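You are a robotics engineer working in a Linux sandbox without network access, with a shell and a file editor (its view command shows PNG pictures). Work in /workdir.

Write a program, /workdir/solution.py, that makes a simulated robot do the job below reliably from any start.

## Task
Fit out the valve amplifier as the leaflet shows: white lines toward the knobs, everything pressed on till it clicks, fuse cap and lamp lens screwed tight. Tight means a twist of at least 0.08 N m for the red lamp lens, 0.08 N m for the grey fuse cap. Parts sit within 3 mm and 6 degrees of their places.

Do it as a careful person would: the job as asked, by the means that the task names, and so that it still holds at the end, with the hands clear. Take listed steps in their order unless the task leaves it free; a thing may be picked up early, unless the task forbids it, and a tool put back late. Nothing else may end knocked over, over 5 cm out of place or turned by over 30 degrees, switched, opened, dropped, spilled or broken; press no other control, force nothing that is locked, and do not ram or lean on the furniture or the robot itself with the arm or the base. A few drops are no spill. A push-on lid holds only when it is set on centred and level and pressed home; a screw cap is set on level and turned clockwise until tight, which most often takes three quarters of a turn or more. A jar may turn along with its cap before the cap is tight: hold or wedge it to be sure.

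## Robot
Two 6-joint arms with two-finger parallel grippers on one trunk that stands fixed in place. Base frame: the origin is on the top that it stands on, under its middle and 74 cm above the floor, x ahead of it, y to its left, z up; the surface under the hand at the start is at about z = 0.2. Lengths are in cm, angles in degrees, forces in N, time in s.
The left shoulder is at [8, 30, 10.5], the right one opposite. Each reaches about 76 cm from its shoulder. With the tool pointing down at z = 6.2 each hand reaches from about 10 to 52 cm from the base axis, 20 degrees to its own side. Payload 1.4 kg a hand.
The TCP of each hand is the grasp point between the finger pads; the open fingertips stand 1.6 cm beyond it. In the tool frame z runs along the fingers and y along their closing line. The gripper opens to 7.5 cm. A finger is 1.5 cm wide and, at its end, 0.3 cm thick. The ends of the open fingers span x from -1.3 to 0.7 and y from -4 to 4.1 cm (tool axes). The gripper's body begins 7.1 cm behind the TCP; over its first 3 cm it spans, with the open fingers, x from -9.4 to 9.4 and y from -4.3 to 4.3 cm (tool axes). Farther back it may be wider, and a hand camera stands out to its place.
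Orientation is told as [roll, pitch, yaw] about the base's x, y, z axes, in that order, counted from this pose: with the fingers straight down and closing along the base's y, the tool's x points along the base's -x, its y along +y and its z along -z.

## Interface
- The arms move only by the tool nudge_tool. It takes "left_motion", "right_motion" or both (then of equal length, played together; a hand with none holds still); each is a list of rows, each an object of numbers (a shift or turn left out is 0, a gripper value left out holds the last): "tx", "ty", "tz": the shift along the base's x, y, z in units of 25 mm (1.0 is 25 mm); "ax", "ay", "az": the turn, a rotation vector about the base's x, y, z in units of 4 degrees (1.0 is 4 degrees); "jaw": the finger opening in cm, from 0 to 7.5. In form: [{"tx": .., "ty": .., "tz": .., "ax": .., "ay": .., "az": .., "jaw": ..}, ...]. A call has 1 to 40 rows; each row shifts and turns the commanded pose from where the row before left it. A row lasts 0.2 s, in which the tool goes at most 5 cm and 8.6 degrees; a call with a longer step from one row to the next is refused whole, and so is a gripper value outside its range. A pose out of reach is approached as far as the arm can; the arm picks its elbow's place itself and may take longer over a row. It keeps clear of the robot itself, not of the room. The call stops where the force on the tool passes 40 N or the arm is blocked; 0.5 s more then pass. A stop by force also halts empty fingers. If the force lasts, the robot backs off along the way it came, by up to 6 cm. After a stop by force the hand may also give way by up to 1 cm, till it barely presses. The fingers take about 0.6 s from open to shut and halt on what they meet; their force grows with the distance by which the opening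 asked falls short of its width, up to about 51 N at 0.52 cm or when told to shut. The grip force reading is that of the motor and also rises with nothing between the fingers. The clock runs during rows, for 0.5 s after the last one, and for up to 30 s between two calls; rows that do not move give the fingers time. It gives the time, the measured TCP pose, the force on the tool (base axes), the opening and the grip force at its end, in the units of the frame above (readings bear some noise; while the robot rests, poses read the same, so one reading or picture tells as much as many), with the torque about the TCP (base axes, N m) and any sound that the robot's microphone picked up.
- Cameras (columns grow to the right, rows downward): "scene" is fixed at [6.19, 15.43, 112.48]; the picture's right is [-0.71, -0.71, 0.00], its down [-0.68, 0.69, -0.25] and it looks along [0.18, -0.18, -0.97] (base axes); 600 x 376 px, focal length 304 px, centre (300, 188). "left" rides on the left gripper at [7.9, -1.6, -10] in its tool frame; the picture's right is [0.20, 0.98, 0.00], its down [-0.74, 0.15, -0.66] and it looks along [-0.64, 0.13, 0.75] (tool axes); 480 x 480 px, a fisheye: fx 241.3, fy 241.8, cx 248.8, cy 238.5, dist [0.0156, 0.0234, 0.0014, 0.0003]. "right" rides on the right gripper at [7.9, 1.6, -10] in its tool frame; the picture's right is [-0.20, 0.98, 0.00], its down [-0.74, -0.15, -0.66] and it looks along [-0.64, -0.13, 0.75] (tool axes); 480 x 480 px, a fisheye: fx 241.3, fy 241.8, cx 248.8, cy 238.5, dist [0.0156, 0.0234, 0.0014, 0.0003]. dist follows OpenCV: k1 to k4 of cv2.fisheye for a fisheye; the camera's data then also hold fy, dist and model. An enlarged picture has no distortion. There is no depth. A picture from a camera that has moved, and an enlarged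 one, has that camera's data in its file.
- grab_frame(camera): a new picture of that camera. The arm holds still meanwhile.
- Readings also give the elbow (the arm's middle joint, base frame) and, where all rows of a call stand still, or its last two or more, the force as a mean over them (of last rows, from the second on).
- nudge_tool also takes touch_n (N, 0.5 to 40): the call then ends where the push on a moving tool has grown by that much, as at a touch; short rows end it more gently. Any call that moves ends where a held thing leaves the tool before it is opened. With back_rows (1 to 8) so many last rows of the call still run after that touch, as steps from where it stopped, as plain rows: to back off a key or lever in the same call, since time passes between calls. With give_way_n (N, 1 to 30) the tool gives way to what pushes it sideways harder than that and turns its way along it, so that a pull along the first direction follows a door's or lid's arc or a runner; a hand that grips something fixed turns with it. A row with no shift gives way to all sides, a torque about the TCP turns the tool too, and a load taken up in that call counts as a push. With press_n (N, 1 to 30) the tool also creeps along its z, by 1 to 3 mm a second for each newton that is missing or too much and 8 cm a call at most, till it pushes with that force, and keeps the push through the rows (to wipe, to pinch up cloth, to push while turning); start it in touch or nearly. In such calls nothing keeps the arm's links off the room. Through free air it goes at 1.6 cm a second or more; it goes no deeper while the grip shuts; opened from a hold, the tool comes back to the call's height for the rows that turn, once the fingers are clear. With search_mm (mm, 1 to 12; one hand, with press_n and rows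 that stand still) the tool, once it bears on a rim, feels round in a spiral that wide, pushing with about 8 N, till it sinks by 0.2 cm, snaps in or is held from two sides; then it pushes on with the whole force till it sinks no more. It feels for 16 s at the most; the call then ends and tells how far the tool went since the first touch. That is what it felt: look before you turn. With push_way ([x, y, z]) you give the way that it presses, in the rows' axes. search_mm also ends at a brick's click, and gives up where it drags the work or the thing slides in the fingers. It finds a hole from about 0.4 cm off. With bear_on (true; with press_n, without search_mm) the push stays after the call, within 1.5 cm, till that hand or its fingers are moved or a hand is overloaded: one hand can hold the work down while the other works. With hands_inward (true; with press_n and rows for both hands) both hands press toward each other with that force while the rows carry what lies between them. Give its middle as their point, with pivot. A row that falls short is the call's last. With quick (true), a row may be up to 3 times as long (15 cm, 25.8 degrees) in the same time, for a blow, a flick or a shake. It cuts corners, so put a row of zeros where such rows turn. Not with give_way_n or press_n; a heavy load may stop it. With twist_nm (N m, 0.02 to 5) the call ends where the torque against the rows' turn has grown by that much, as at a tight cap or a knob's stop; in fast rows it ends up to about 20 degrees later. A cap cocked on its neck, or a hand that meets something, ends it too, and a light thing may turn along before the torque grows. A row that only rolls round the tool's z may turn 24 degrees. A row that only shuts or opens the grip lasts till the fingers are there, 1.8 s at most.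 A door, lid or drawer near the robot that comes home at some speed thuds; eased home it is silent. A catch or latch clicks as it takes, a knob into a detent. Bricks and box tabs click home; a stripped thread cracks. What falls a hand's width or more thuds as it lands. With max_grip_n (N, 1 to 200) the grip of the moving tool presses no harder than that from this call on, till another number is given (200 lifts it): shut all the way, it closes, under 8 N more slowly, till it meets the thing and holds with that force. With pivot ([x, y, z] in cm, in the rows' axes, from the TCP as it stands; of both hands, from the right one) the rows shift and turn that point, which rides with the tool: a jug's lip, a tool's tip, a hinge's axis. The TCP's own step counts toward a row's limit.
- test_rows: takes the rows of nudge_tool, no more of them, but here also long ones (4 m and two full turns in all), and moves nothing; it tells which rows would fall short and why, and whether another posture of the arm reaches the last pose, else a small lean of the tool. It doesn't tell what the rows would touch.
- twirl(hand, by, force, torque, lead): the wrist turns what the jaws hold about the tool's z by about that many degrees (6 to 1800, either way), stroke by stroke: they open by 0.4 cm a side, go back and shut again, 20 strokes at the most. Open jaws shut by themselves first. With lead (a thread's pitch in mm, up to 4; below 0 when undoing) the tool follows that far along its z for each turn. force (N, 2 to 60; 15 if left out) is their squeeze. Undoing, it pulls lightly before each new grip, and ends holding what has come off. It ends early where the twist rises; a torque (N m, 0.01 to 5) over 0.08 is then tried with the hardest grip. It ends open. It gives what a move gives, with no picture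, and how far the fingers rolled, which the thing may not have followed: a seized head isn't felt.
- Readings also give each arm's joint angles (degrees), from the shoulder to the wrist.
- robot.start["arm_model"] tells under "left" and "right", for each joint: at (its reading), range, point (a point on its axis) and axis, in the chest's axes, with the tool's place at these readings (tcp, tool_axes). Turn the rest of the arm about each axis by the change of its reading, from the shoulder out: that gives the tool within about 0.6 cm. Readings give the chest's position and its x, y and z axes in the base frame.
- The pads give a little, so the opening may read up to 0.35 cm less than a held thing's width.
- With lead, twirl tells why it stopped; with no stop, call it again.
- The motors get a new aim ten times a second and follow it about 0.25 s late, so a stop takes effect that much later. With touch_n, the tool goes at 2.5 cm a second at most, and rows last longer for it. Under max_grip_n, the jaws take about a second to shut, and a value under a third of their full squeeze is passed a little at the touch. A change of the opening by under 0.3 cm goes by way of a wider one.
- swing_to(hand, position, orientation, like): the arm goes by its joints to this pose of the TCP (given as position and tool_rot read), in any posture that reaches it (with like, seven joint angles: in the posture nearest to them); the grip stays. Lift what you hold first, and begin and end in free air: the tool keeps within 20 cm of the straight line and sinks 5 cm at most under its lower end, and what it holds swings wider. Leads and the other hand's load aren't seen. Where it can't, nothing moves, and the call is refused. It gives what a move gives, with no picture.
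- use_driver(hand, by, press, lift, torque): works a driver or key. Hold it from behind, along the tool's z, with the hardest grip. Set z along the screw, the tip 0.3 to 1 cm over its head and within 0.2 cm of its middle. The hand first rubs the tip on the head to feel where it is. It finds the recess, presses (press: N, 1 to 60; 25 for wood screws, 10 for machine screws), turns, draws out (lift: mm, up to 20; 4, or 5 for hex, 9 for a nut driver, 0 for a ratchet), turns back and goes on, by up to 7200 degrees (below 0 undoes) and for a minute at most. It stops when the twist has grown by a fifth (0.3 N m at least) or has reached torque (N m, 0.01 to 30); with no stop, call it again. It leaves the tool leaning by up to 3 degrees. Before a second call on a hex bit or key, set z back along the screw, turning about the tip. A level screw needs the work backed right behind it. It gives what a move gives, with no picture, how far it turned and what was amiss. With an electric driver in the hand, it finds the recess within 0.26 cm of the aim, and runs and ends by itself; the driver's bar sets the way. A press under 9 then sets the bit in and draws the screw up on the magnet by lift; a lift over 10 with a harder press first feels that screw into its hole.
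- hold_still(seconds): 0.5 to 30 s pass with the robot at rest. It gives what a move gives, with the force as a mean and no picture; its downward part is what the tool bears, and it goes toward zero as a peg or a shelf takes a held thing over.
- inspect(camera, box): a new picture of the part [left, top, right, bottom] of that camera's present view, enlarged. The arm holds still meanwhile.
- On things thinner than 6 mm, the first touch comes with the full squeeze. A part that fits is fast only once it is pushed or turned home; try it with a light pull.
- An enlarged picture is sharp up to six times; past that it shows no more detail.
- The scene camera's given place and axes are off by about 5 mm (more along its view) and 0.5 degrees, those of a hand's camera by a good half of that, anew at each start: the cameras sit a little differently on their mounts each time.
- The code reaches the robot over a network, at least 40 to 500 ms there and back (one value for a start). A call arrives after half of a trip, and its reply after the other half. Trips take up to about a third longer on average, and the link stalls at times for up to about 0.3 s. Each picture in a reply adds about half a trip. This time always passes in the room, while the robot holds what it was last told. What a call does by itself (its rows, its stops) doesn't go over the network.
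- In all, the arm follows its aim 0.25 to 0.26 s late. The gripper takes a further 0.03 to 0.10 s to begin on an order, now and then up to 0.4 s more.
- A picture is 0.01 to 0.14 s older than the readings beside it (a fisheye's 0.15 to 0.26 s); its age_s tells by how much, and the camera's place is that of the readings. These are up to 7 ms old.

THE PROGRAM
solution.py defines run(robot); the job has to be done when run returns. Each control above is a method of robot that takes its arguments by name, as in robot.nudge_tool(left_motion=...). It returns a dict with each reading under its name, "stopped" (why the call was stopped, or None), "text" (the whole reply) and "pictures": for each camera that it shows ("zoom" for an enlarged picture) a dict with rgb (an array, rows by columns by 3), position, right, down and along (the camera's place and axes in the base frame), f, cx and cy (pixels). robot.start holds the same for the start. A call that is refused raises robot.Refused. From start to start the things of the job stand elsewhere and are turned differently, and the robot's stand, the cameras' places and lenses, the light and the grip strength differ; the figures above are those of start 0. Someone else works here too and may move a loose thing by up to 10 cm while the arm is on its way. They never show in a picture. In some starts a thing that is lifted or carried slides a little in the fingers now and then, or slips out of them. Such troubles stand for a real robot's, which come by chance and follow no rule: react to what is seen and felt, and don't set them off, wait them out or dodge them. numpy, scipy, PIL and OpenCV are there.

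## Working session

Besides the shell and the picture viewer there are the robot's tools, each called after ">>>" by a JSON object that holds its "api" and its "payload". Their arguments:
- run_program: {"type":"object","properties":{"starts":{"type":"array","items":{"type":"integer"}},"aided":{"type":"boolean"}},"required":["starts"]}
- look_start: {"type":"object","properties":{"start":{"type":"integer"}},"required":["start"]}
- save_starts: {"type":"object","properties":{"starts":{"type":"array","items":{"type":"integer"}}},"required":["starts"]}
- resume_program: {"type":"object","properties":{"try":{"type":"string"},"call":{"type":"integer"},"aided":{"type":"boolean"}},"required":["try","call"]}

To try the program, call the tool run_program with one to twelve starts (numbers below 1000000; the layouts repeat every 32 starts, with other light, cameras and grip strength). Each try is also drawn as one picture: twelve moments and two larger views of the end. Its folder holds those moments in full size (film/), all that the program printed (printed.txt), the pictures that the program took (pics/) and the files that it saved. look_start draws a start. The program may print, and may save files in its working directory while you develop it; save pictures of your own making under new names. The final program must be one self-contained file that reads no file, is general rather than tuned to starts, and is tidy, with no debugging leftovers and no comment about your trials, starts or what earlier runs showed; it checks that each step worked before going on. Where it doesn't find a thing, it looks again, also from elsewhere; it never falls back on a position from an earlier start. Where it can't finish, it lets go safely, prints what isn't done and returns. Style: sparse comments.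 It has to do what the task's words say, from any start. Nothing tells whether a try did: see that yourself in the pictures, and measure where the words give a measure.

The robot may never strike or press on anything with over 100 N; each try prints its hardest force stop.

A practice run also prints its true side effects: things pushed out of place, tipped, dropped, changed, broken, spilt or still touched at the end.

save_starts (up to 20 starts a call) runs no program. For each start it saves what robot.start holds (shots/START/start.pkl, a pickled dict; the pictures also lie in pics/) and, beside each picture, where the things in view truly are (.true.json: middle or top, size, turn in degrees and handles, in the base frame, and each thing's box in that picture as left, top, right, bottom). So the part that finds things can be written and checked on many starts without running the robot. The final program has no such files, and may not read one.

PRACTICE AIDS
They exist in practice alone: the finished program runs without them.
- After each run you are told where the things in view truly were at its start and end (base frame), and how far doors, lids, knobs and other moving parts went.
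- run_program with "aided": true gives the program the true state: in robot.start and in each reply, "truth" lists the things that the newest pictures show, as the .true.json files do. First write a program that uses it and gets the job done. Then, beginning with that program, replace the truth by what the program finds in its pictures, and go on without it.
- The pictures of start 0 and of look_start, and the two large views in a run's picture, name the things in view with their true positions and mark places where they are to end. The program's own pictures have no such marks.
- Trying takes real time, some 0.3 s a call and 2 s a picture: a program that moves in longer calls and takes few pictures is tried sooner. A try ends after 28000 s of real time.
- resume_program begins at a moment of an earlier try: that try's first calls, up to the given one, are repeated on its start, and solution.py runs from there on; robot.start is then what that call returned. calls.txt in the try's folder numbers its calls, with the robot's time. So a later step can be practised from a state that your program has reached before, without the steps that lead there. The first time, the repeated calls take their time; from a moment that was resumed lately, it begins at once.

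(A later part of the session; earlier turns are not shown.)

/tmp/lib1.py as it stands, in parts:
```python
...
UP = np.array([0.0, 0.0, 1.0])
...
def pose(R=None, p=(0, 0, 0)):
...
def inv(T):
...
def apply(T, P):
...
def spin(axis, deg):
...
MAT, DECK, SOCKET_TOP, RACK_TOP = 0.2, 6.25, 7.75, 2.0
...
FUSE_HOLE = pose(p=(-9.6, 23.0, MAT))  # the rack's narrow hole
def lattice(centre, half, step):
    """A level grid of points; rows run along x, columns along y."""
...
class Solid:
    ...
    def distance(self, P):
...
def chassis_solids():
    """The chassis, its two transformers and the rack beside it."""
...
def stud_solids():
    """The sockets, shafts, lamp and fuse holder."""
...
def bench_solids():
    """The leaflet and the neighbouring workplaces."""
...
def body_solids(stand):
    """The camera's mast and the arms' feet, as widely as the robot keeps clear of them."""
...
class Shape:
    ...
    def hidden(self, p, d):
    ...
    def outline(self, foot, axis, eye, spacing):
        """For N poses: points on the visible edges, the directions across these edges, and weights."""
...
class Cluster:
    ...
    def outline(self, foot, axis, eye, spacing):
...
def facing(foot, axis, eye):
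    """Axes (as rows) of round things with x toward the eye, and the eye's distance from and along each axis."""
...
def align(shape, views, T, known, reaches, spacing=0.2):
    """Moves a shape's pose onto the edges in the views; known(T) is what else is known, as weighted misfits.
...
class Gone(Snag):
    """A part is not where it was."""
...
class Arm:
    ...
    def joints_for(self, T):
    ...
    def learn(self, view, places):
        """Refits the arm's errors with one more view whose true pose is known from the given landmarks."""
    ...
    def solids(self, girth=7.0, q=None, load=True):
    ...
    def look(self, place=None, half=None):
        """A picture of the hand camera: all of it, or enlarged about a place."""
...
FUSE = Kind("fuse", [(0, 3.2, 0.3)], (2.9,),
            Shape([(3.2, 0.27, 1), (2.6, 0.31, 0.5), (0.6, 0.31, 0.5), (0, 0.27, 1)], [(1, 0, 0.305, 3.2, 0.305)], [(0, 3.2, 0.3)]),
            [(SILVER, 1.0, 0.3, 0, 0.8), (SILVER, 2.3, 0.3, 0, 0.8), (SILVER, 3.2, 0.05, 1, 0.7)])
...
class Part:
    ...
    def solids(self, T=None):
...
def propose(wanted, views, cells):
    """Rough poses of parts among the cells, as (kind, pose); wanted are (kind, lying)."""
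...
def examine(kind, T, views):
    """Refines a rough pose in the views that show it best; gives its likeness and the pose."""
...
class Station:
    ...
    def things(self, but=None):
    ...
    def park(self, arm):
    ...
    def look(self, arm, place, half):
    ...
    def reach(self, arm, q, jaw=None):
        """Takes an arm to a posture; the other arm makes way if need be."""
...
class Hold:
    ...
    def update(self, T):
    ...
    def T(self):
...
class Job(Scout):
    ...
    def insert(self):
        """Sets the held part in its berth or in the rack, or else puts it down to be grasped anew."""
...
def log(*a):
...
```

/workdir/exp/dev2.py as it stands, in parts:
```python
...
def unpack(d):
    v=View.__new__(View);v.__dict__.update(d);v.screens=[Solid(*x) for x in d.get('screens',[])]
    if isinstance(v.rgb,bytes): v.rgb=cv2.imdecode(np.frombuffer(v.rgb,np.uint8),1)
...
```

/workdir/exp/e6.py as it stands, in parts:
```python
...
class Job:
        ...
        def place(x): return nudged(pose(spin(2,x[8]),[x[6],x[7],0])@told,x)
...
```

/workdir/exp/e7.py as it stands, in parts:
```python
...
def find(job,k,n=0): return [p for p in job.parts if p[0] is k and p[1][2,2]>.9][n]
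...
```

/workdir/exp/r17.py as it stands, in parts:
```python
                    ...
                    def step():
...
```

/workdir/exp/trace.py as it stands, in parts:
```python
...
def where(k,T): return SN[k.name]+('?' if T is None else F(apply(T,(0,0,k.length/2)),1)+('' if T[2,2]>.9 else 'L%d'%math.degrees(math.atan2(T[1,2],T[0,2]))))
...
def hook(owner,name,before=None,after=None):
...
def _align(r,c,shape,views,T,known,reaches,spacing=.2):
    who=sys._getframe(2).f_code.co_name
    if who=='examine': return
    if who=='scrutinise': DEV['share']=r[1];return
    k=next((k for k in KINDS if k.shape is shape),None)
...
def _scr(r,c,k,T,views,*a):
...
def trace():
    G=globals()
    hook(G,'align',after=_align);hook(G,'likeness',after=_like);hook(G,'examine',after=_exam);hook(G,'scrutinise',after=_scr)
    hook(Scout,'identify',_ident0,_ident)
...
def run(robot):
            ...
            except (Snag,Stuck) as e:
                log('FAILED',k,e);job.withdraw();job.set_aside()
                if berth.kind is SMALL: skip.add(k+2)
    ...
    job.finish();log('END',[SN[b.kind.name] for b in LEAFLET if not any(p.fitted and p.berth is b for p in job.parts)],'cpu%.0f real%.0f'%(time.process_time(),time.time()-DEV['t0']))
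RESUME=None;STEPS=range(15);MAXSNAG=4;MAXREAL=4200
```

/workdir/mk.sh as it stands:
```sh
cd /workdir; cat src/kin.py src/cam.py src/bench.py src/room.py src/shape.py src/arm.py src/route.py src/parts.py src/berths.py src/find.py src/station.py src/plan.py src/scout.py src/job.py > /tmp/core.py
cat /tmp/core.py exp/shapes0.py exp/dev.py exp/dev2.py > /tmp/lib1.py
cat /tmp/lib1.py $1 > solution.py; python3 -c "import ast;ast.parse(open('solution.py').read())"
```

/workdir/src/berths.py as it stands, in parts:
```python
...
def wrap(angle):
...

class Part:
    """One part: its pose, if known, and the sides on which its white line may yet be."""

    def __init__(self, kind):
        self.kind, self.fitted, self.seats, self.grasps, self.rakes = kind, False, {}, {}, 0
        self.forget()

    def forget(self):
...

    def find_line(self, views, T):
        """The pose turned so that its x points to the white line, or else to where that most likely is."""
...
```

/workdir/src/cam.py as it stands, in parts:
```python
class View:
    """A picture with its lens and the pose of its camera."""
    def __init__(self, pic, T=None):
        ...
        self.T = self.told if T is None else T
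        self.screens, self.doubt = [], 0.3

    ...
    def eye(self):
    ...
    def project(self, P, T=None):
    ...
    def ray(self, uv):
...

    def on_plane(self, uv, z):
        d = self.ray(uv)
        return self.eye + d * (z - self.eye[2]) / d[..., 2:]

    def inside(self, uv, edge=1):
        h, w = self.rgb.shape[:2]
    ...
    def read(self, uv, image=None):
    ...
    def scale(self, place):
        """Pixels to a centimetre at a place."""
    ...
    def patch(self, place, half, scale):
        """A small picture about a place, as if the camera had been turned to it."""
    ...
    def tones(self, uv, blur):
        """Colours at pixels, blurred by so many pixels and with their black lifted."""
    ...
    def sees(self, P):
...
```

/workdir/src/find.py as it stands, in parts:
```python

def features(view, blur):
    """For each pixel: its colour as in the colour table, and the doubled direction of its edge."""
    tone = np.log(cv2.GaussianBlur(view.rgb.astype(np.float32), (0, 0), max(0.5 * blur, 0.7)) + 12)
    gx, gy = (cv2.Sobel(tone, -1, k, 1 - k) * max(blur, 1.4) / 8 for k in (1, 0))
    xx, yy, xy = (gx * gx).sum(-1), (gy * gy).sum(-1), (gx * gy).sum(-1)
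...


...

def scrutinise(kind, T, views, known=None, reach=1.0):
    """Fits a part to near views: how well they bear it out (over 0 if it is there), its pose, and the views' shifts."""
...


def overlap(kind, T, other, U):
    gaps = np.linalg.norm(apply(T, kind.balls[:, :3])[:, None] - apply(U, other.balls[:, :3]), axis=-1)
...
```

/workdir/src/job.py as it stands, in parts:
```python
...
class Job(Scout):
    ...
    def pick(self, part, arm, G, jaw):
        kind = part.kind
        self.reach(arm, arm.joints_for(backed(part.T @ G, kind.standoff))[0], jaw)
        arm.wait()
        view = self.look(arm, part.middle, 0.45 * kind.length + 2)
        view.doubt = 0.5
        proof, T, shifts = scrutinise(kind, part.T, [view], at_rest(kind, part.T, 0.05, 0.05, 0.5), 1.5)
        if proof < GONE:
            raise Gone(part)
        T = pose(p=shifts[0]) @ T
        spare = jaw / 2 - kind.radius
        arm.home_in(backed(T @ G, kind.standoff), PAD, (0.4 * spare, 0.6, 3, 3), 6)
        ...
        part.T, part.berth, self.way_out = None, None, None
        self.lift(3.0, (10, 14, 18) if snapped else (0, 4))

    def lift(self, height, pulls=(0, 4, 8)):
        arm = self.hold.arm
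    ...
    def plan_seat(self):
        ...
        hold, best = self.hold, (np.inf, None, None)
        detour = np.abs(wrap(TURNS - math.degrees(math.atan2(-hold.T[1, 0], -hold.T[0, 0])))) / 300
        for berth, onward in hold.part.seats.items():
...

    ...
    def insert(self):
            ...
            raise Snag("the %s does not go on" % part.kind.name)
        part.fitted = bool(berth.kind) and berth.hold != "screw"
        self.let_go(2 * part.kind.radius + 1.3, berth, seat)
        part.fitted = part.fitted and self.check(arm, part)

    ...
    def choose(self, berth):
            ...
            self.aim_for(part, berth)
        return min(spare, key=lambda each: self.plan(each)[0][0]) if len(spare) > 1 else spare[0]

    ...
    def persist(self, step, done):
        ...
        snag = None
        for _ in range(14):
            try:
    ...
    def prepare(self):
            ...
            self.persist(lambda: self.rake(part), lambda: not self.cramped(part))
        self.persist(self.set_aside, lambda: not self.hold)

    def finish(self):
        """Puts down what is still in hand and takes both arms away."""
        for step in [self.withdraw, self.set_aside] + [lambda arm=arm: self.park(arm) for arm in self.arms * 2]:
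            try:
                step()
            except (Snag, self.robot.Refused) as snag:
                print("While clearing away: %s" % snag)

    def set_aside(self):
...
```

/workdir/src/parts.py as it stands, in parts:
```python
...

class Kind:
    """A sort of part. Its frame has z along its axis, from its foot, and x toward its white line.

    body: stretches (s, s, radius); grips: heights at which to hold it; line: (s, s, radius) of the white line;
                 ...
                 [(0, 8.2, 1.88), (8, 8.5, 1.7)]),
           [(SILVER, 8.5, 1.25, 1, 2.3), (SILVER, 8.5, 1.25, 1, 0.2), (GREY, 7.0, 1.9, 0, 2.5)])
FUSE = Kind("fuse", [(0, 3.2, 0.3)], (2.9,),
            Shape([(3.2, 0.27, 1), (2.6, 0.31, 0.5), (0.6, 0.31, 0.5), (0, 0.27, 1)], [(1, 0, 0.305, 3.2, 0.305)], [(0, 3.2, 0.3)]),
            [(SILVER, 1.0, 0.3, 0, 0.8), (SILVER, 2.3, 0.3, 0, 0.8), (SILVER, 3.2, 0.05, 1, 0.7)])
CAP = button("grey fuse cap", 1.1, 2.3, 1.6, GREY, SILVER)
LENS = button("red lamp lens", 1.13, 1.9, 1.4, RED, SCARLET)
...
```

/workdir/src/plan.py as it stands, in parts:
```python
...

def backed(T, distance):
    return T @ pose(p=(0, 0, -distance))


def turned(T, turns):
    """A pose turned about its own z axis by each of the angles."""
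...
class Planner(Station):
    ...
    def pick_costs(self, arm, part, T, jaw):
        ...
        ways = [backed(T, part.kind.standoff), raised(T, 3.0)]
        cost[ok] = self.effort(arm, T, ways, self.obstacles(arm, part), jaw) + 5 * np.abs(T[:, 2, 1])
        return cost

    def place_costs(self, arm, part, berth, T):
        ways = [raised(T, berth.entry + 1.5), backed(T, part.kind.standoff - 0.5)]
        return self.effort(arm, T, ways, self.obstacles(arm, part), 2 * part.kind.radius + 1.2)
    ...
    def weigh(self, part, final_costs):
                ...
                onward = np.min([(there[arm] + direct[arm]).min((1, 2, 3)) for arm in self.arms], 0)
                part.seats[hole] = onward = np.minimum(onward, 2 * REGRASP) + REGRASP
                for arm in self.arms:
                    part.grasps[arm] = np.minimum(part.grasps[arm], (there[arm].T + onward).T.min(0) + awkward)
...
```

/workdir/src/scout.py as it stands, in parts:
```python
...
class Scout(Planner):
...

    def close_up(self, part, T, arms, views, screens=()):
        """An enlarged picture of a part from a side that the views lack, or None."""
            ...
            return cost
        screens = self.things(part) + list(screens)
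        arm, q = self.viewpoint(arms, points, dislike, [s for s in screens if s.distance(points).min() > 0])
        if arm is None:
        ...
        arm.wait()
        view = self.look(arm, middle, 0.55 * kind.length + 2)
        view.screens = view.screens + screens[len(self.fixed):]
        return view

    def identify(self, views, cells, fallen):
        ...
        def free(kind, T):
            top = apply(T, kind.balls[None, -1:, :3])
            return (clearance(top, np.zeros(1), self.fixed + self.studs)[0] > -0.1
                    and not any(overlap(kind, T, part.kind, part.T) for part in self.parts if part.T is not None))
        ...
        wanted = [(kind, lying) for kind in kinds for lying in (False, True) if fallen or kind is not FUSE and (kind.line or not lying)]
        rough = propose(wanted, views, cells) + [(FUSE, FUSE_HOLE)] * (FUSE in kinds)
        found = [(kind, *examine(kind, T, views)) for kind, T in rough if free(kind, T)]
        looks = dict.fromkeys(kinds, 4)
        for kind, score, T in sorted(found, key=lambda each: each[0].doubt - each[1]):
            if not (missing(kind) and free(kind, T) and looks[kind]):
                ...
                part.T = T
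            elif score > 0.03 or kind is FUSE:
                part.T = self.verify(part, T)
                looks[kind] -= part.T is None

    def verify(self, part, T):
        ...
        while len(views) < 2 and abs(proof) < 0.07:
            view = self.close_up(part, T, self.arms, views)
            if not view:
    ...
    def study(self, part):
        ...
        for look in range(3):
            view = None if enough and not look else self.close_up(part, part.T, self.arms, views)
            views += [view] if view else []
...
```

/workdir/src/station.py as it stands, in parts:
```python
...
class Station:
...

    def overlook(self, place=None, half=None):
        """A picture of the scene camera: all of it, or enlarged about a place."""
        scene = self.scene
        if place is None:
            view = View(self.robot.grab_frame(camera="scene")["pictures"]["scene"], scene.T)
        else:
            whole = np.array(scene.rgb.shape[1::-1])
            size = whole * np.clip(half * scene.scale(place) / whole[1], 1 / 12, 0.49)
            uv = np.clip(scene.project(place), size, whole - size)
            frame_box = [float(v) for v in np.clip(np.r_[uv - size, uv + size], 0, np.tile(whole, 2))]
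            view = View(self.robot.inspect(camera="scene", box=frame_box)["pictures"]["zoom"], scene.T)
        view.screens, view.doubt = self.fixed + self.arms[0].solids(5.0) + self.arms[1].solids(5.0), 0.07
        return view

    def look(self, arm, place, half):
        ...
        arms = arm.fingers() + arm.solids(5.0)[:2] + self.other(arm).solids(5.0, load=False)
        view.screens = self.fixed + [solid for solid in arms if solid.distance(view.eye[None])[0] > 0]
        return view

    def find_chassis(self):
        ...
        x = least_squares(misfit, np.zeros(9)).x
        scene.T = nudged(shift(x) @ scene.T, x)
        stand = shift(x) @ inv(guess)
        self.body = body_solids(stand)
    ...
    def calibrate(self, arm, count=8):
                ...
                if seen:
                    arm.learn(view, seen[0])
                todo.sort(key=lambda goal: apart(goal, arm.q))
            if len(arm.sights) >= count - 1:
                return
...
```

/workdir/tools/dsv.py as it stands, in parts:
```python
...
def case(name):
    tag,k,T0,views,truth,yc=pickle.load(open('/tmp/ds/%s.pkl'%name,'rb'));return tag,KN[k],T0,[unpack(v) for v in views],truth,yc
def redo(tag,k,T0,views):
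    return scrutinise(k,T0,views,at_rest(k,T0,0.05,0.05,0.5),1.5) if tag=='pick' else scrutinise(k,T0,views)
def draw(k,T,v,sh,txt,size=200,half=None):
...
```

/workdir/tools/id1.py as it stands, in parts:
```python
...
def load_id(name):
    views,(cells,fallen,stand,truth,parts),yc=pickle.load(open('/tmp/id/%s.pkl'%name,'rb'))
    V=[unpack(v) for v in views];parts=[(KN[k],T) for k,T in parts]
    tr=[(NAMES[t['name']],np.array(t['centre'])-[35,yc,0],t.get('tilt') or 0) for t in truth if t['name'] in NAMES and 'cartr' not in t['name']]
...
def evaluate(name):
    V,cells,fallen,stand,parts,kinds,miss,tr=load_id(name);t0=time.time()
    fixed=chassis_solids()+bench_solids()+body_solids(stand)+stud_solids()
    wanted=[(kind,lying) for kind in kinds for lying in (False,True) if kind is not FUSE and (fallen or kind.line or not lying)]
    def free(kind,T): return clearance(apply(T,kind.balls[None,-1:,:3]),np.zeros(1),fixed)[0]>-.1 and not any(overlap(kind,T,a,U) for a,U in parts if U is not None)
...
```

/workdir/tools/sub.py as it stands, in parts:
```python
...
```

```bash
cd /workdir; cat > /tmp/ed.py <<'E'
import sys;sys.path.insert(0,'tools')
from sub import sub, between
sub('src/cam.py','self.screens, self.doubt = [], 0.3','self.screens, self.doubt, self.cast = [], 0.3, np.zeros(3, np.float32)')
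sub('src/cam.py','''    def on_plane(self, uv, z):
        d = self.ray(uv)
        return self.eye + d * (z - self.eye[2]) / d[..., 2:]

''','')
sub('src/find.py','''max(0.5 * blur, 0.7)) + 12)
''','''max(0.5 * blur, 0.7)) + 12) - view.cast
''')
sub('src/find.py','''def features(view, blur):''','''def colour_cast(view):
    """A camera's tint, from how it shows the chassis' grey deck."""
    P = lattice(np.array([-2.0, 0, DECK]), (8, 15), 1.0).reshape(-1, 3)
    tone = np.log(view.tones(view.project(P[view.sees(P)]), 1.0))
    return np.float32(np.median(tone - tone.mean(1, keepdims=True), 0) - (-0.025, 0.04, -0.015))


def features(view, blur):''')
sub('src/station.py','''        view.screens, view.doubt = self.fixed + self.arms[0].solids(5.0) + self.arms[1].solids(5.0), 0.07
        return view
''','''        view.screens = self.fixed + self.arms[0].solids(6.0) + self.arms[1].solids(6.0) + self.around(place)
        view.doubt, view.cast = 0.07, scene.cast
        return view
''')
sub('src/station.py','''if solid.distance(view.eye[None])[0] > 0]
        return view
''','''if solid.distance(view.eye[None])[0] > 0] + self.around(place)
        view.cast = arm.lens.cast
        return view
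''')
sub('src/station.py','''    def overlook(self, place=None, half=None):
        """A picture of the scene camera: all of it, or enlarged about a place."""
        scene = self.scene
        if place is None:
            view = View(self.robot.grab_frame(camera="scene")["pictures"]["scene"], scene.T)
        else:
            whole = np.array(scene.rgb.shape[1::-1])
            size = whole * np.clip(half * scene.scale(place) / whole[1], 1 / 12, 0.49)
            uv = np.clip(scene.project(place), size, whole - size)
            frame_box = [float(v) for v in np.clip(np.r_[uv - size, uv + size], 0, np.tile(whole, 2))]
            view = View(self.robot.inspect(camera="scene", box=frame_box)["pictures"]["zoom"], scene.T)
''','''    def around(self, place):
        """The parts that may hide what is at a place."""
        known = [part.solids() for part in self.parts if part.T is not None]
        return [s for solids in known if min(s.distance(place[None])[0] for s in solids) > 0 for s in solids]

    def overlook(self, place, half):
        """A picture of the scene camera, enlarged about a place."""
        scene = self.scene
        whole = np.array(scene.rgb.shape[1::-1])
        size = whole * np.clip(half * scene.scale(place) / whole[1], 1 / 12, 0.49)
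        uv = np.clip(scene.project(place), size, whole - size)
        frame_box = [float(v) for v in np.clip(np.r_[uv - size, uv + size], 0, np.tile(whole, 2))]
        view = View(self.robot.inspect(camera="scene", box=frame_box)["pictures"]["zoom"], scene.T)
''')
sub('src/station.py','''        scene.T = nudged(shift(x) @ scene.T, x)
''','''        scene.T, scene.cast = nudged(shift(x) @ scene.T, x), colour_cast(view)
''')
sub('src/station.py','''                    arm.learn(view, seen[0])
''','''                    arm.learn(view, seen[0])
                    arm.lens.cast += (colour_cast(view) - arm.lens.cast) / len(arm.sights)
''')
sub('exp/dev2.py',"v.__dict__.update(d);","v.cast=np.zeros(3,np.float32);v.__dict__.update(d);")
E
python3 /tmp/ed.py; grep -n "on_plane\|overlook()" src/*.py; sh mk.sh /dev/null
cat > tools/cast2.py <<'E'
from cast import *
NF=len(chassis_solids()+bench_solids()+body_solids(np.eye(4)))
def camof(v):
    if v.doubt==.07: return 'S'
    return 'L' if v.told[:3,0]@np.cross(v.told[:3,2],v.told[:3,1])>9 else None
C={}
for f in sorted(glob.glob('/tmp/id/*.pkl'))+sorted(glob.glob('/tmp/ds/0*.pkl')):
    name=f[8:-4];V=load_id(name)[0] if '/id/' in f else case(name)[3]
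    for v in V:
        key=(name.rsplit('_',1)[0],cam_of(v))
        for P,ref in ((DK,(-.065,-.055)),(TAB,(-.02,-.072))):
            c=col(v,P)
            if c is not None and c[2]<5.4: C.setdefault(key,[]).append(c[:2]-ref)
out={}
for k,c in C.items():
    r,b=np.median(c,0);t=np.array([r,0,b]);out[k]=np.float32(t-t.mean())
print(len(out),np.percentile([np.median(np.abs(np.array(c)-np.median(c,0))) for c in C.values()],[50,90,100]));pickle.dump(out,open('/tmp/casts.pkl','wb'))
E
cat >> tools/sv.py <<'E'
def cam_of(v):
    if v.doubt==.07: return 'S'
    f=[s for s in v.screens if len(s.half)==3 and abs(s.half[0]-1.15)<.01 and np.linalg.norm(s.T[:3,3]-v.eye)<17]
    f.sort(key=lambda s:abs(apply(inv(s.T),v.eye)[0]-8.3)+abs(apply(inv(s.T),v.eye)[2]+11.1))
    return 'L' if f and f[0].T[:3,1]@(v.eye-(f[0].T[:3,3]+f[1].T[:3,3])/2)<0 else 'R'
import os
CASTS=pickle.load(open('/tmp/casts.pkl','rb')) if os.path.exists('/tmp/casts.pkl') else {}
def uncast(name,V):
    for v in V:
        if not v.cast.any(): v.cast=CASTS.get((name.rsplit('_',1)[0],cam_of(v)),v.cast)
    return V
E
sed -i 's/T0,\[unpack(v) for v in views\],truth/T0,uncast(name,[unpack(v) for v in views]),truth/' tools/dsv.py; sed -i 's/V=\[unpack(v) for v in views\];parts/V=uncast(name,[unpack(v) for v in views]);parts/' tools/id1.py
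python3 tools/cast2.py
cat > tools/col2.py <<'E'
from dsv import *
from multiprocessing import Pool
def one(r):
    tag,k,T0,V,truth,yc=case(r[0]);proof,T,sh=redo(tag,k,T0,V);out=[]
    for v,s in zip(V,sh):
        foot,axis=np.float32([[T[:3,3]+s],[T[:3,2]]]);p=v.patch(foot[0]+axis[0]*k.length/2,.6*k.length+2,min(14/min(k.radius,1),v.scale(foot[0])));m=features(p,2.)
        spot,normal,beside,tint,spread=k.skin;R,o,h=facing(foot,axis,p.eye.astype(np.float32));pp=spot.T[:,None];d=np.stack([o,0*o,h])-pp;P=foot[:,None]+spot@R
        w=np.clip(2*(d*normal.T[:,None]).sum(0)/np.hypot(d[0],d[2])-.3,0,1)*~k.shape.hidden(pp,d)*v.sees(P)
        c=p.read(p.project(P),m[0])[0]
        out+=[(r[2],i//4,bool(r[3]),c[i]) for i in range(len(c)) if w[0,i]>.3]
    return out
R=sum(Pool(2).map(one,[r for r in IDX if r[6]<.5 and r[4]>-.1]),[])
for k in KINDS:
    for i in range(k.skin.shape[1]//4):
        s=''
        for ly in (False,True):
            c=np.array([x[3] for x in R if x[:3]==(SN[k],i,ly)])
            if len(c): m=np.median(c,0);s+=' %s%s'%(np.round(100*m).astype(int),np.round(100*np.percentile(abs(c-m),75,axis=0)).astype(int))
        print(SN[k],i,np.round(100*k.skin[3,4*i]).astype(int),s)
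E
OMP_NUM_THREADS=1 python3 tools/col2.py | tr -s ' ' | sed 's/\[ /[/g'
```

```text
74 [0. 0. 0.]
C 0 [-35 44 435] [-28 39 413][10 6 20] [-41 51 453][12 8 33]
C 1 [-35 44 435] [-38 47 416][7 5 18] [-41 51 450][7 4 14]
C 2 [-35 44 435] [-25 33 460][13 15 28] [-21 28 408][3 3 8]
C 3 [0 -13 365] [-2 -8 361][11 15 32] [-2 -4 392][1 2 34]
C 4 [-1 -4 505] [-3 -5 500][1 2 33] [-4 -8 499][1 1 8]
r 0 [90 -19 405] [81 -17 398][13 10 23] [93 -15 431][20 6 28]
r 1 [90 -19 405] [94 -19 405][9 8 20] [98 -16 427][15 5 23]
r 2 [-1 -10 430] [-2 -11 411][2 3 25] [-4 -5 428][1 3 26]
r 3 [-1 -10 430] [-2 -10 405][3 3 23] [-4 -5 428][1 2 26]
r 4 [-2 -6 448] [-4 -5 439][2 2 27] [-4 -5 434][2 3 31]
r 5 [-2 -6 448] [-4 -5 448][1 2 25] [-3 -8 446][7 3 31]
T 0 [0 -13 365] [15 -30 348][4 6 29] [-2 -4 391][1 2 43]
T 1 [0 -13 365] [8 -18 353][6 6 30] [-2 -4 388][1 2 34]
T 2 [-1 -10 430] [-1 -11 415][2 2 30] [-4 -4 434][1 3 27]
T 3 [-1 -10 430] [2 -14 395][3 4 16] [-4 -4 433][1 3 28]
T 4 [-2 -6 448] [-4 -4 431][2 2 28] [-4 -5 437][3 3 27]
T 5 [-2 -6 448] [-3 -5 447][2 2 30] [-3 -6 453][5 6 31]
B 0 [35 -30 405] [36 -44 368][3 3 24] [33 -25 422][6 8 28]
B 1 [35 -30 405] [35 -36 383][3 6 22] [34 -26 420][7 9 28]
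B 2 [-1 -10 430] [-1 -12 410][4 3 26] [-4 -3 438][1 2 25]
B 3 [-1 -10 430] [-1 -10 400][4 4 20] [-4 -3 436][1 2 24]
B 4 [-2 -6 448] [-4 -4 443][2 2 20] [-3 -5 443][2 2 38]
B 5 [-2 -6 448] [-3 -5 454][2 3 26] [-3 -7 433][8 9 27]
can 0 [-1 -4 505] [-3 -5 500][1 2 39]
can 1 [-1 -4 505] [-3 -5 500][1 2 39]
can 2 [-1 -10 430] [-4 -9 459][3 3 22]
cap 0 [-1 -4 505] [-3 -3 478][1 1 29]
cap 1 [-1 -4 505] [-3 -3 478][1 1 30]
cap 2 [-1 -10 430] [-8 -9 411][2 2 16]
lens 0 [110 -17 440] [121 -18 428][29 8 22]
lens 1 [110 -17 440] [124 -18 427][27 8 24]
lens 2 [90 -19 405] [87 -28 378][26 16 28]
K 0 [10 -48 480] [9 -50 466][1 1 34]
K 1 [10 -48 480] [9 -50 462][1 1 36]
K 2 [3 -23 455] [-1 -23 462][1 3 18]
k 0 [10 -48 480] [9 -50 468][1 3 41]
k 1 [10 -48 480] [9 -50 468][1 3 41]
k 2 [0 -13 365] [-3 -8 359][13 10 31]
f 0 [-1 -4 505] 
f 1 [-1 -4 505] [9 -21 465][2 3 16]
f 2 [-1 -4 505] [-4 -5 494][1 1 15]
```

```bash
cd /workdir; cat > /tmp/ed.py <<'E'
import sys;sys.path.insert(0,'tools')
from sub import sub, between
s=open('src/parts.py').read();a=s.index('BLUE = ');b=s.index('\n\nclass Kind')
s=s[:a]+'''BLUE = (-0.34, 0.43, 4.35, 0.13, 0.13, 0.4)
RED = (0.9, -0.18, 4.1, 0.2, 0.1, 0.4)
SCARLET = (1.15, -0.17, 4.35, 0.38, 0.1, 0.5)
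BROWN = (0.345, -0.32, 4.05, 0.065, 0.12, 0.36)
BLACK = (0.02, -0.11, 3.68, 0.12, 0.13, 0.3)
GREY = (-0.035, -0.07, 4.2, 0.04, 0.055, 0.3)
SLATE = (-0.03, -0.03, 4.72, 0.018, 0.018, 0.35)
MIRROR = (-0.037, -0.055, 4.45, 0.035, 0.04, 0.3)
SILVER = (-0.03, -0.05, 5.0, 0.02, 0.025, 0.42)
NICKEL = (0.03, -0.13, 4.9, 0.08, 0.1, 0.4)
BRASS = (0.09, -0.49, 4.72, 0.025, 0.06, 0.5)
CREAM = (0.0, -0.23, 4.6, 0.04, 0.05, 0.32)
'''+s[b:]
open('src/parts.py','w').write(s)
sub('src/parts.py','(GREY, 7.0, 1.9, 0, 2.5)','(MIRROR, 7.0, 1.9, 0, 2.5)')
sub('src/parts.py','[(SILVER, 1.0, 0.3, 0, 0.8), (SILVER, 2.3, 0.3, 0, 0.8)','[(NICKEL, 1.0, 0.3, 0, 0.8), (NICKEL, 2.3, 0.3, 0, 0.8), (NICKEL, 2.9, 0.3, 0, 0.8)')
sub('src/parts.py','1.6, GREY, SILVER)','1.6, GREY, SLATE)')
s=open('src/find.py').read();a=s.index('def scrutinise');b=s.index('def overlap')
s=s[:a]+'''def prove(kind, T, views, known, reach=1.0):
    """Fits a part to near views: how well they bear it out (over 0 if it is there), its pose, and the views' shifts."""
    T, share, shifts = align(kind.shape, views, T, known, (reach, 0.4 * reach, 0.15), 0.15 * min(1.0, 2 * kind.radius))
    return share - kind.least_share + 0.1 * math.log(likeness(kind, T, views, shifts) / 0.15 + 1e-3), T, shifts


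def scrutinise(kind, T, views):
    """Like prove, for a part that rests about a pose; a lying one is also tried shifted, swung and end for end."""
    starts, best = [T], (-np.inf,)
    if T[2, 2] < 0.9:
        starts += [backed(T, share * kind.length) for share in (0.12, -0.12)]
        for height, turn in ((0.27, 180), (0.5, 180), (0.27, 18), (0.27, -18)):
            pivot = pose(p=apply(T, height * kind.length * UP))
            starts.append(pivot @ pose(spin(2, turn)) @ inv(pivot) @ T)
    for start in starts:
        if best[0] < 0.17:
            fit = prove(kind, start, views, at_rest(kind, start, 0.4, 0.1 if T[2, 2] > 0.9 else 0.2))
            best = max(best, fit, key=lambda each: each[0])
    return best


'''+s[b:]
open('src/find.py','w').write(s)
sub('src/plan.py','''def backed(T, distance):
    return T @ pose(p=(0, 0, -distance))


''','')
sub('src/berths.py','''class Part:''','''def backed(T, distance):
    return T @ pose(p=(0, 0, -distance))


class Part:''')
sub('src/berths.py','''self.grasps, self.rakes = kind, False, {}, {}, 0
''','''self.grasps, self.rakes = kind, False, {}, {}, 0
        self.missed, self.snags = np.full(3, np.inf), 0
''')
sub('src/job.py','''        proof, T, shifts = scrutinise(kind, part.T, [view], at_rest(kind, part.T, 0.05, 0.05, 0.5), 1.5)
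        if proof < GONE:
            raise Gone(part)
        T = pose(p=shifts[0]) @ T
''','''        proof, T, shifts = prove(kind, part.T, [view], at_rest(kind, part.T, 0.05, 0.05, 0.5), 1.5)
        if proof < GONE and part.shown(view) > 0.4 and np.linalg.norm(part.middle - part.missed) > 0.8:
            part.missed = part.middle
            raise Gone(part)
        T = part.T if proof < GONE else pose(p=shifts[0]) @ T
''')
sub('src/berths.py','''    def find_line(self''','''    def shown(self, view):
        """The share of its outline that a view shows."""
        P, _, weight = self.kind.shape.outline(self.T[None, :3, 3], self.T[None, :3, 2], view.eye, 0.3)
        return (view.sees(P) * weight).sum() / weight.sum()

    def find_line(self''')
sub('src/scout.py','''    def close_up(self, part, T, arms, views, screens=()):''','''    duds = ()

    def close_up(self, part, T, views):''')
sub('src/scout.py','''        screens = self.things(part) + list(screens)
        arm, q = self.viewpoint(arms, points, dislike, [s for s in screens if s.distance(points).min() > 0])''','''        arm, q = self.viewpoint(self.arms, points, dislike, [s for s in self.things(part) if s.distance(points).min() > 0])''')
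sub('src/scout.py','''        view = self.look(arm, middle, 0.55 * kind.length + 2)
        view.screens = view.screens + screens[len(self.fixed):]
        return view
''','''        return self.look(arm, middle, 0.55 * kind.length + 2 + 2 * (part.T is None and axis[2] < 0.9))
''')
sub('src/scout.py','self.close_up(part, T, self.arms, views)','self.close_up(part, T, views)')
sub('src/scout.py','self.close_up(part, part.T, self.arms, views)','self.close_up(part, part.T, views)')
sub('src/scout.py','''np.zeros(1), self.fixed + self.studs)[0] > -0.1''','''np.zeros(1), [s for s in self.fixed + self.studs if s.high[2] > 4])[0] > -0.1''')
sub('src/scout.py','''        looks = dict.fromkeys(kinds, 4)
''','''        found = [(kind, score * 0.4 ** sum(overlap(kind, T, *dud) for dud in self.duds if dud[0] is kind), T) for kind, score, T in found]
        looks = dict.fromkeys(kinds, 4)
''')
sub('src/scout.py','''                looks[kind] -= part.T is None
''','''                if part.T is None:
                    looks[kind], self.duds = looks[kind] - 1, self.duds + ((kind, T),)
''')
sub('tools/dsv.py',"scrutinise(k,T0,views,at_rest","prove(k,T0,views,at_rest")
sub('tools/id1.py',"+stud_solids()\n","+stud_solids();fixed=[s for s in fixed if s.high[2]>4]\n")
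E
python3 /tmp/ed.py; sh mk.sh /dev/null; cat > tools/ds2.py <<'E'
from dsv import *
from multiprocessing import Pool
def one(r):
    tag,k,T0,V,truth,yc=case(r[0]);proof,T,sh=redo(tag,k,T0,V);L=likeness(k,T,V,sh)
    return r[:4]+(proof,r[5],np.linalg.norm(tdist(k,T,truth,yc)),r[7],L,proof+k.least_share-.1*math.log(L/.15+1e-3))
if __name__=='__main__':
    idx=Pool(2).map(one,IDX);pickle.dump(idx,open('/tmp/ds/index2','wb'))
    for s in SN.values():
        for ly in (0,1):
            R=[r for r in idx if r[2]==s and r[3]==ly]
            if R:
                P=sorted((r for r in R if r[6]<.8),key=lambda r:r[4]);N=sorted((r for r in R if r[6]>=.8),key=lambda r:-r[4]);f=lambda r:'%s%.2f(%d/%d)'%(r[1][0],r[4],100*r[9],100*r[8])
                print(s,ly,len(P),*map(f,P[:4]),'med',*map(f,P[len(P)//2:][:1]),'| neg',len(N),*[f(r)+'e%.1f'%r[6] for r in N[:3]])
    print([(r[0],r[2],round(r[5],1)) for r in idx if r[1]=='pick' and r[5]>1.5])
E
export OMP_NUM_THREADS=1 OPENBLAS_NUM_THREADS=1; time python3 tools/ds2.py; python3 tools/id1.py
```

```text
C 0 101 s0.16(45/50) s0.16(44/56) s0.16(58/15) v0.20(50/45) med s0.31(58/60) | neg 0
C 1 11 v0.09(45/26) s0.12(46/33) s0.20(55/27) p0.21(54/32) med p0.25(64/19) | neg 0
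r 0 68 p0.09(45/25) p0.09(47/21) p0.10(46/26) s0.12(44/36) med s0.26(56/44) | neg 3 s0.24(54/44)e1.1 p0.22(58/24)e1.1 s0.17(49/39)e1.1
r 1 36 v0.11(46/28) s0.11(49/21) s0.13(44/40) s0.14(47/32) med p0.19(57/19) | neg 4 v0.15(52/22)e1.1 v0.12(53/15)e3.2 p0.04(44/17)e3.1
T 0 42 p0.09(43/30) p0.11(50/18) p0.13(52/19) p0.13(51/21) med s0.19(53/32) | neg 7 v-0.08(45/4)e20.1 v-0.17(26/12)e4.9 v-0.27(24/5)e5.0
T 1 58 v-0.06(34/17) v0.00(36/27) v0.06(41/30) p0.07(45/22) med v0.18(57/18) | neg 14 p0.27(61/32)e1.0 p0.21(54/35)e1.2 s0.18(51/33)e1.2
B 0 46 p-0.27(33/2) p0.00(37/24) p0.00(37/23) p0.02(38/24) med p0.14(47/36) | neg 17 s0.16(50/33)e1.1 v0.16(50/31)e1.0 p0.05(42/24)e1.1
B 1 127 p-0.14(25/19) p0.02(40/20) v0.03(40/23) p0.03(41/20) med v0.11(47/26) | neg 26 p0.20(57/24)e1.3 s0.19(55/26)e1.3 p0.16(52/25)e1.0
can 0 69 p-0.08(26/30) s0.08(50/14) s0.10(59/7) s0.11(59/7) med s0.35(74/18) | neg 3 s0.37(73/25)e1.1 v0.36(70/32)e1.1 p0.33(68/26)e1.1
cap 0 24 p0.01(47/35) s0.01(46/39) s0.02(46/44) s0.03(48/40) med s0.14(57/44) | neg 34 v0.20(69/28)e0.8 s0.11(57/35)e0.9 p0.05(58/17)e0.9
cap 1 0 med | neg 4 v-0.10(46/13)e171.5 v-0.23(41/5)e171.5 v-0.26(36/6)e171.5
lens 0 27 s-0.07(47/15) p0.03(54/22) s0.04(45/55) s0.04(47/48) med p0.14(64/25) | neg 1 p-0.84(16/0)e7.4
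K 0 22 v-0.16(45/8) s-0.04(38/48) s-0.00(42/49) s0.08(60/19) med s0.18(61/49) | neg 2 v-0.64(22/0)e45.6 v-0.82(17/0)e52.3
k 0 65 p-1.24(0/0) p-1.24(0/0) p-1.24(0/0) p-0.76(0/1) med s0.32(72/59) | neg 1 p-0.78(18/0)e9.7
f 0 40 v-0.41(35/1) v-0.34(39/2) p-0.22(28/24) p0.07(58/22) med v0.22(72/22) | neg 0
f 1 0 med | neg 5 v0.23(81/9)e51.1 s0.06(55/25)e51.9 v0.00(56/13)e51.8
[('028_73_1001', 'k', np.float64(9.7)), ('028_77_272', 'r', np.float64(3.1)), ('028_77_807', 'lens', np.float64(7.4)), ('031_85_350', 'T', np.float64(10.0))]
52 270 5
028_77_171 B [15. 37.  2.] t85 s0.00 rank4 f0.05 views3
028_77_293 B [15. 37.  2.] t85 s0.00 rank5 f0.08 views4
028_81_1026 cap [ 15. -34.   1.] t0 s0.00 rank10 f0.19 views5
028_81_104 cap [ 15. -34.   1.] t0 s0.12 rank2 f0.24 views6
028_81_1074 cap [ 15. -34.   1.] t0 s0.12 rank2 f0.14 views7
real	1m2.562s
user	1m52.755s
sys	0m3.549s
```

```bash
cd /workdir; cat > /tmp/ed.py <<'E'
import sys;sys.path.insert(0,'tools')
from sub import sub, between
sub('src/berths.py','self.missed, self.snags = np.full(3, np.inf), 0','self.missed, self.tried, self.racked = np.full(3, np.inf), [], []')
sub('src/berths.py','''def backed(T, distance):''','''def heading(T):
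    """How far a part is turned from facing the knobs."""
    return math.degrees(math.atan2(-T[1, 0], -T[0, 0]))


def backed(T, distance):''')
sub('src/job.py','math.degrees(math.atan2(-hold.T[1, 0], -hold.T[0, 0]))','heading(hold.T)')
sub('src/plan.py','''                part.seats[hole] = onward = np.minimum(onward, 2 * REGRASP) + REGRASP
''','''                again = sum(np.abs(wrap(TURNS - turn)) < 35 for each, turn in part.racked if each is hole)
                part.seats[hole] = onward = np.minimum(onward, 2 * REGRASP) + REGRASP * (1 + again)
''')
sub('src/job.py','''        part.fitted = bool(berth.kind) and berth.hold != "screw"
''','''        part.fitted = bool(berth.kind) and berth.hold != "screw"
        part.racked.append((berth, heading(seat)))
''')
sub('src/plan.py','''+ 5 * np.abs(T[:, 2, 1])
        return cost
''','''+ 5 * np.abs(T[:, 2, 1])
        for failed in part.tried:
            cost[ok] += 3 * (np.linalg.norm((T - failed) * (1, 1, 1, 0.1), axis=(1, 2)) < 0.6)
        return cost
''')
sub('src/job.py','''        kind = part.kind
        self.reach(arm, arm.joints_for(backed(part.T @ G''','''        kind = part.kind
        part.tried.append(part.T @ G)
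        self.reach(arm, arm.joints_for(backed(part.T @ G''')
sub('src/job.py','''        self.lift(3.0, (10, 14, 18) if snapped else (0, 4))
''','''        self.lift(3.0, (10, 14, 18) if snapped else (0, 4))
        part.tried.pop()
''')
sub('src/job.py','self.plan(each)[0][0]) if','self.plan(each)[0][0] + 2 * len(each.tried)) if')
sub('src/job.py','for _ in range(14):','for _ in range(24):')
sub('src/job.py','''        for step in [self.withdraw, self.set_aside] + [lambda arm=arm: self.park(arm) for arm in self.arms * 2]:
            try:
                step()
            except (Snag, self.robot.Refused) as snag:
                print("While clearing away: %s" % snag)
''','''        for step in [self.withdraw, self.empty_hand] + [lambda arm=arm: self.park(arm) for arm in self.arms * 3]:
            try:
                step()
            except (Snag, Stuck, self.robot.Refused) as snag:
                print("While clearing away: %s" % snag)

    def empty_hand(self):
        self.persist(self.set_aside, lambda: not self.hold)
''')
sub('src/job.py','''        self.persist(self.set_aside, lambda: not self.hold)

    def finish''','''        self.empty_hand()

    def finish''')
sub('src/scout.py','''        rough = propose(wanted, views, cells) + [(FUSE, FUSE_HOLE)] * (FUSE in kinds)
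        found = [(kind, *examine(kind, T, views)) for kind, T in rough if free(kind, T)]
''','''        found = [(kind, *examine(kind, T, views)) for kind, T in propose(wanted, views, cells) if free(kind, T)]
        found += [(FUSE, 0.3, FUSE_HOLE)] * (FUSE in kinds)
''')
sub('src/scout.py','elif score > 0.03 or kind is FUSE:','elif score > 0.015:')
sub('exp/trace.py',"hook(G,'scrutinise',after=_scr)","hook(G,'scrutinise',after=_scr);hook(G,'prove',after=lambda r,c,*a:sys._getframe(2).f_code.co_name=='pick' and _scr(r,'pick',*a))")
sub('exp/trace.py',"""    who=sys._getframe(2).f_code.co_name
    log('   ',who,len(views),where(k,T)""","""    who=c or sys._getframe(2).f_code.co_name
    log('   ',who,len(views),where(k,T)""")
sub('exp/trace.py',"if who=='scrutinise'","if who=='prove'")
sub('exp/trace.py',"MAXSNAG=4;MAXREAL=4200","MAXSNAG=7;MAXREAL=5400")
sub('exp/trace.py',"job.withdraw();job.set_aside()","DEV['snags']=0;job.withdraw();job.empty_hand()")
E
python3 /tmp/ed.py; sh mk.sh exp/trace.py; python3 tools/names.py; cat tools/ev.sh; grep -E " pick k|SNAG|END" runs/028_start38/log.txt | tail -8 | cut -c1-150
```

```text
undefined []
unused []
long []
for r in "$@"; do echo "== $r"; grep -E "FOUND|SNAG|SEATED|FAILED|CRASH|END|TEXT|press False|put down|REFUSED" runs/$r/log.txt | grep -v "heard: snap'\]\|torque grew" | sed -E 's/^\[([0-9]+) [0-9]+s p[0-9]+\]/\1/; s/ +/ /g; s/-?\.00?\b/.0/g; s/(; )?the commanded pose.*//; s/TEXT nudge_tool//; s/out of reach, approached as far as the arm can//; s/\(the readings are from after the stop\)//' | grep -vE "SEATED \w+ \[\.0 \.0 (\.0|-\.3)\] yaw -?[012]?(\.0)? ?tilt 0 fitted True" | awk '/FOUND/{s=$1" FOUND";for(i=3;i<=NF;i++){if($i~/\?/)s=s" "$i; if($i~/^ERR/)s=s" "$(i-3)" "$(i-2)" "$(i-1)" "$i" "$(i+1)" "$(i+2)};print s;next}{print}'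 | cut -c1-${W:-150} | head -${N:-40}; done
[1303 2078s p252]  SNAG the right arm was stopped on its way @ persist:2148 <lambda>:2371 fit:2157 fetch:2087 pick:1841 reach:1461 go:1313 travel:783
[1309 2095s p254]  pick k[-21.9 -1.4 1.1] right turn170 tilt-0 h1.4 jaw+2.4 cost 13.6
[1311 2105s p254]  SNAG the right arm was stopped on its way @ persist:2148 <lambda>:2371 fit:2157 fetch:2087 pick:1841 reach:1461 go:1313 travel:783
[1317 2119s p256]  pick k[-22.0 -1.4 1.1] right turn170 tilt-0 h1.4 jaw+2.4 cost 14.7
[1319 2129s p256]  SNAG the right arm was stopped on its way @ persist:2148 <lambda>:2371 fit:2157 fetch:2087 pick:1841 reach:1461 go:1313 travel:783
[1325 2144s p258]  pick k[-22.1 -1.4 1.1] right turn170 tilt-0 h1.4 jaw+2.4 cost 14.4
[1327 2154s p258]  SNAG the right arm was stopped on its way @ persist:2148 <lambda>:2371 fit:2157 fetch:2087 pick:1841 reach:1461 go:1313 travel:783
[1329 2159s p258] END ['k', 'k'] cpu128 real3107
```

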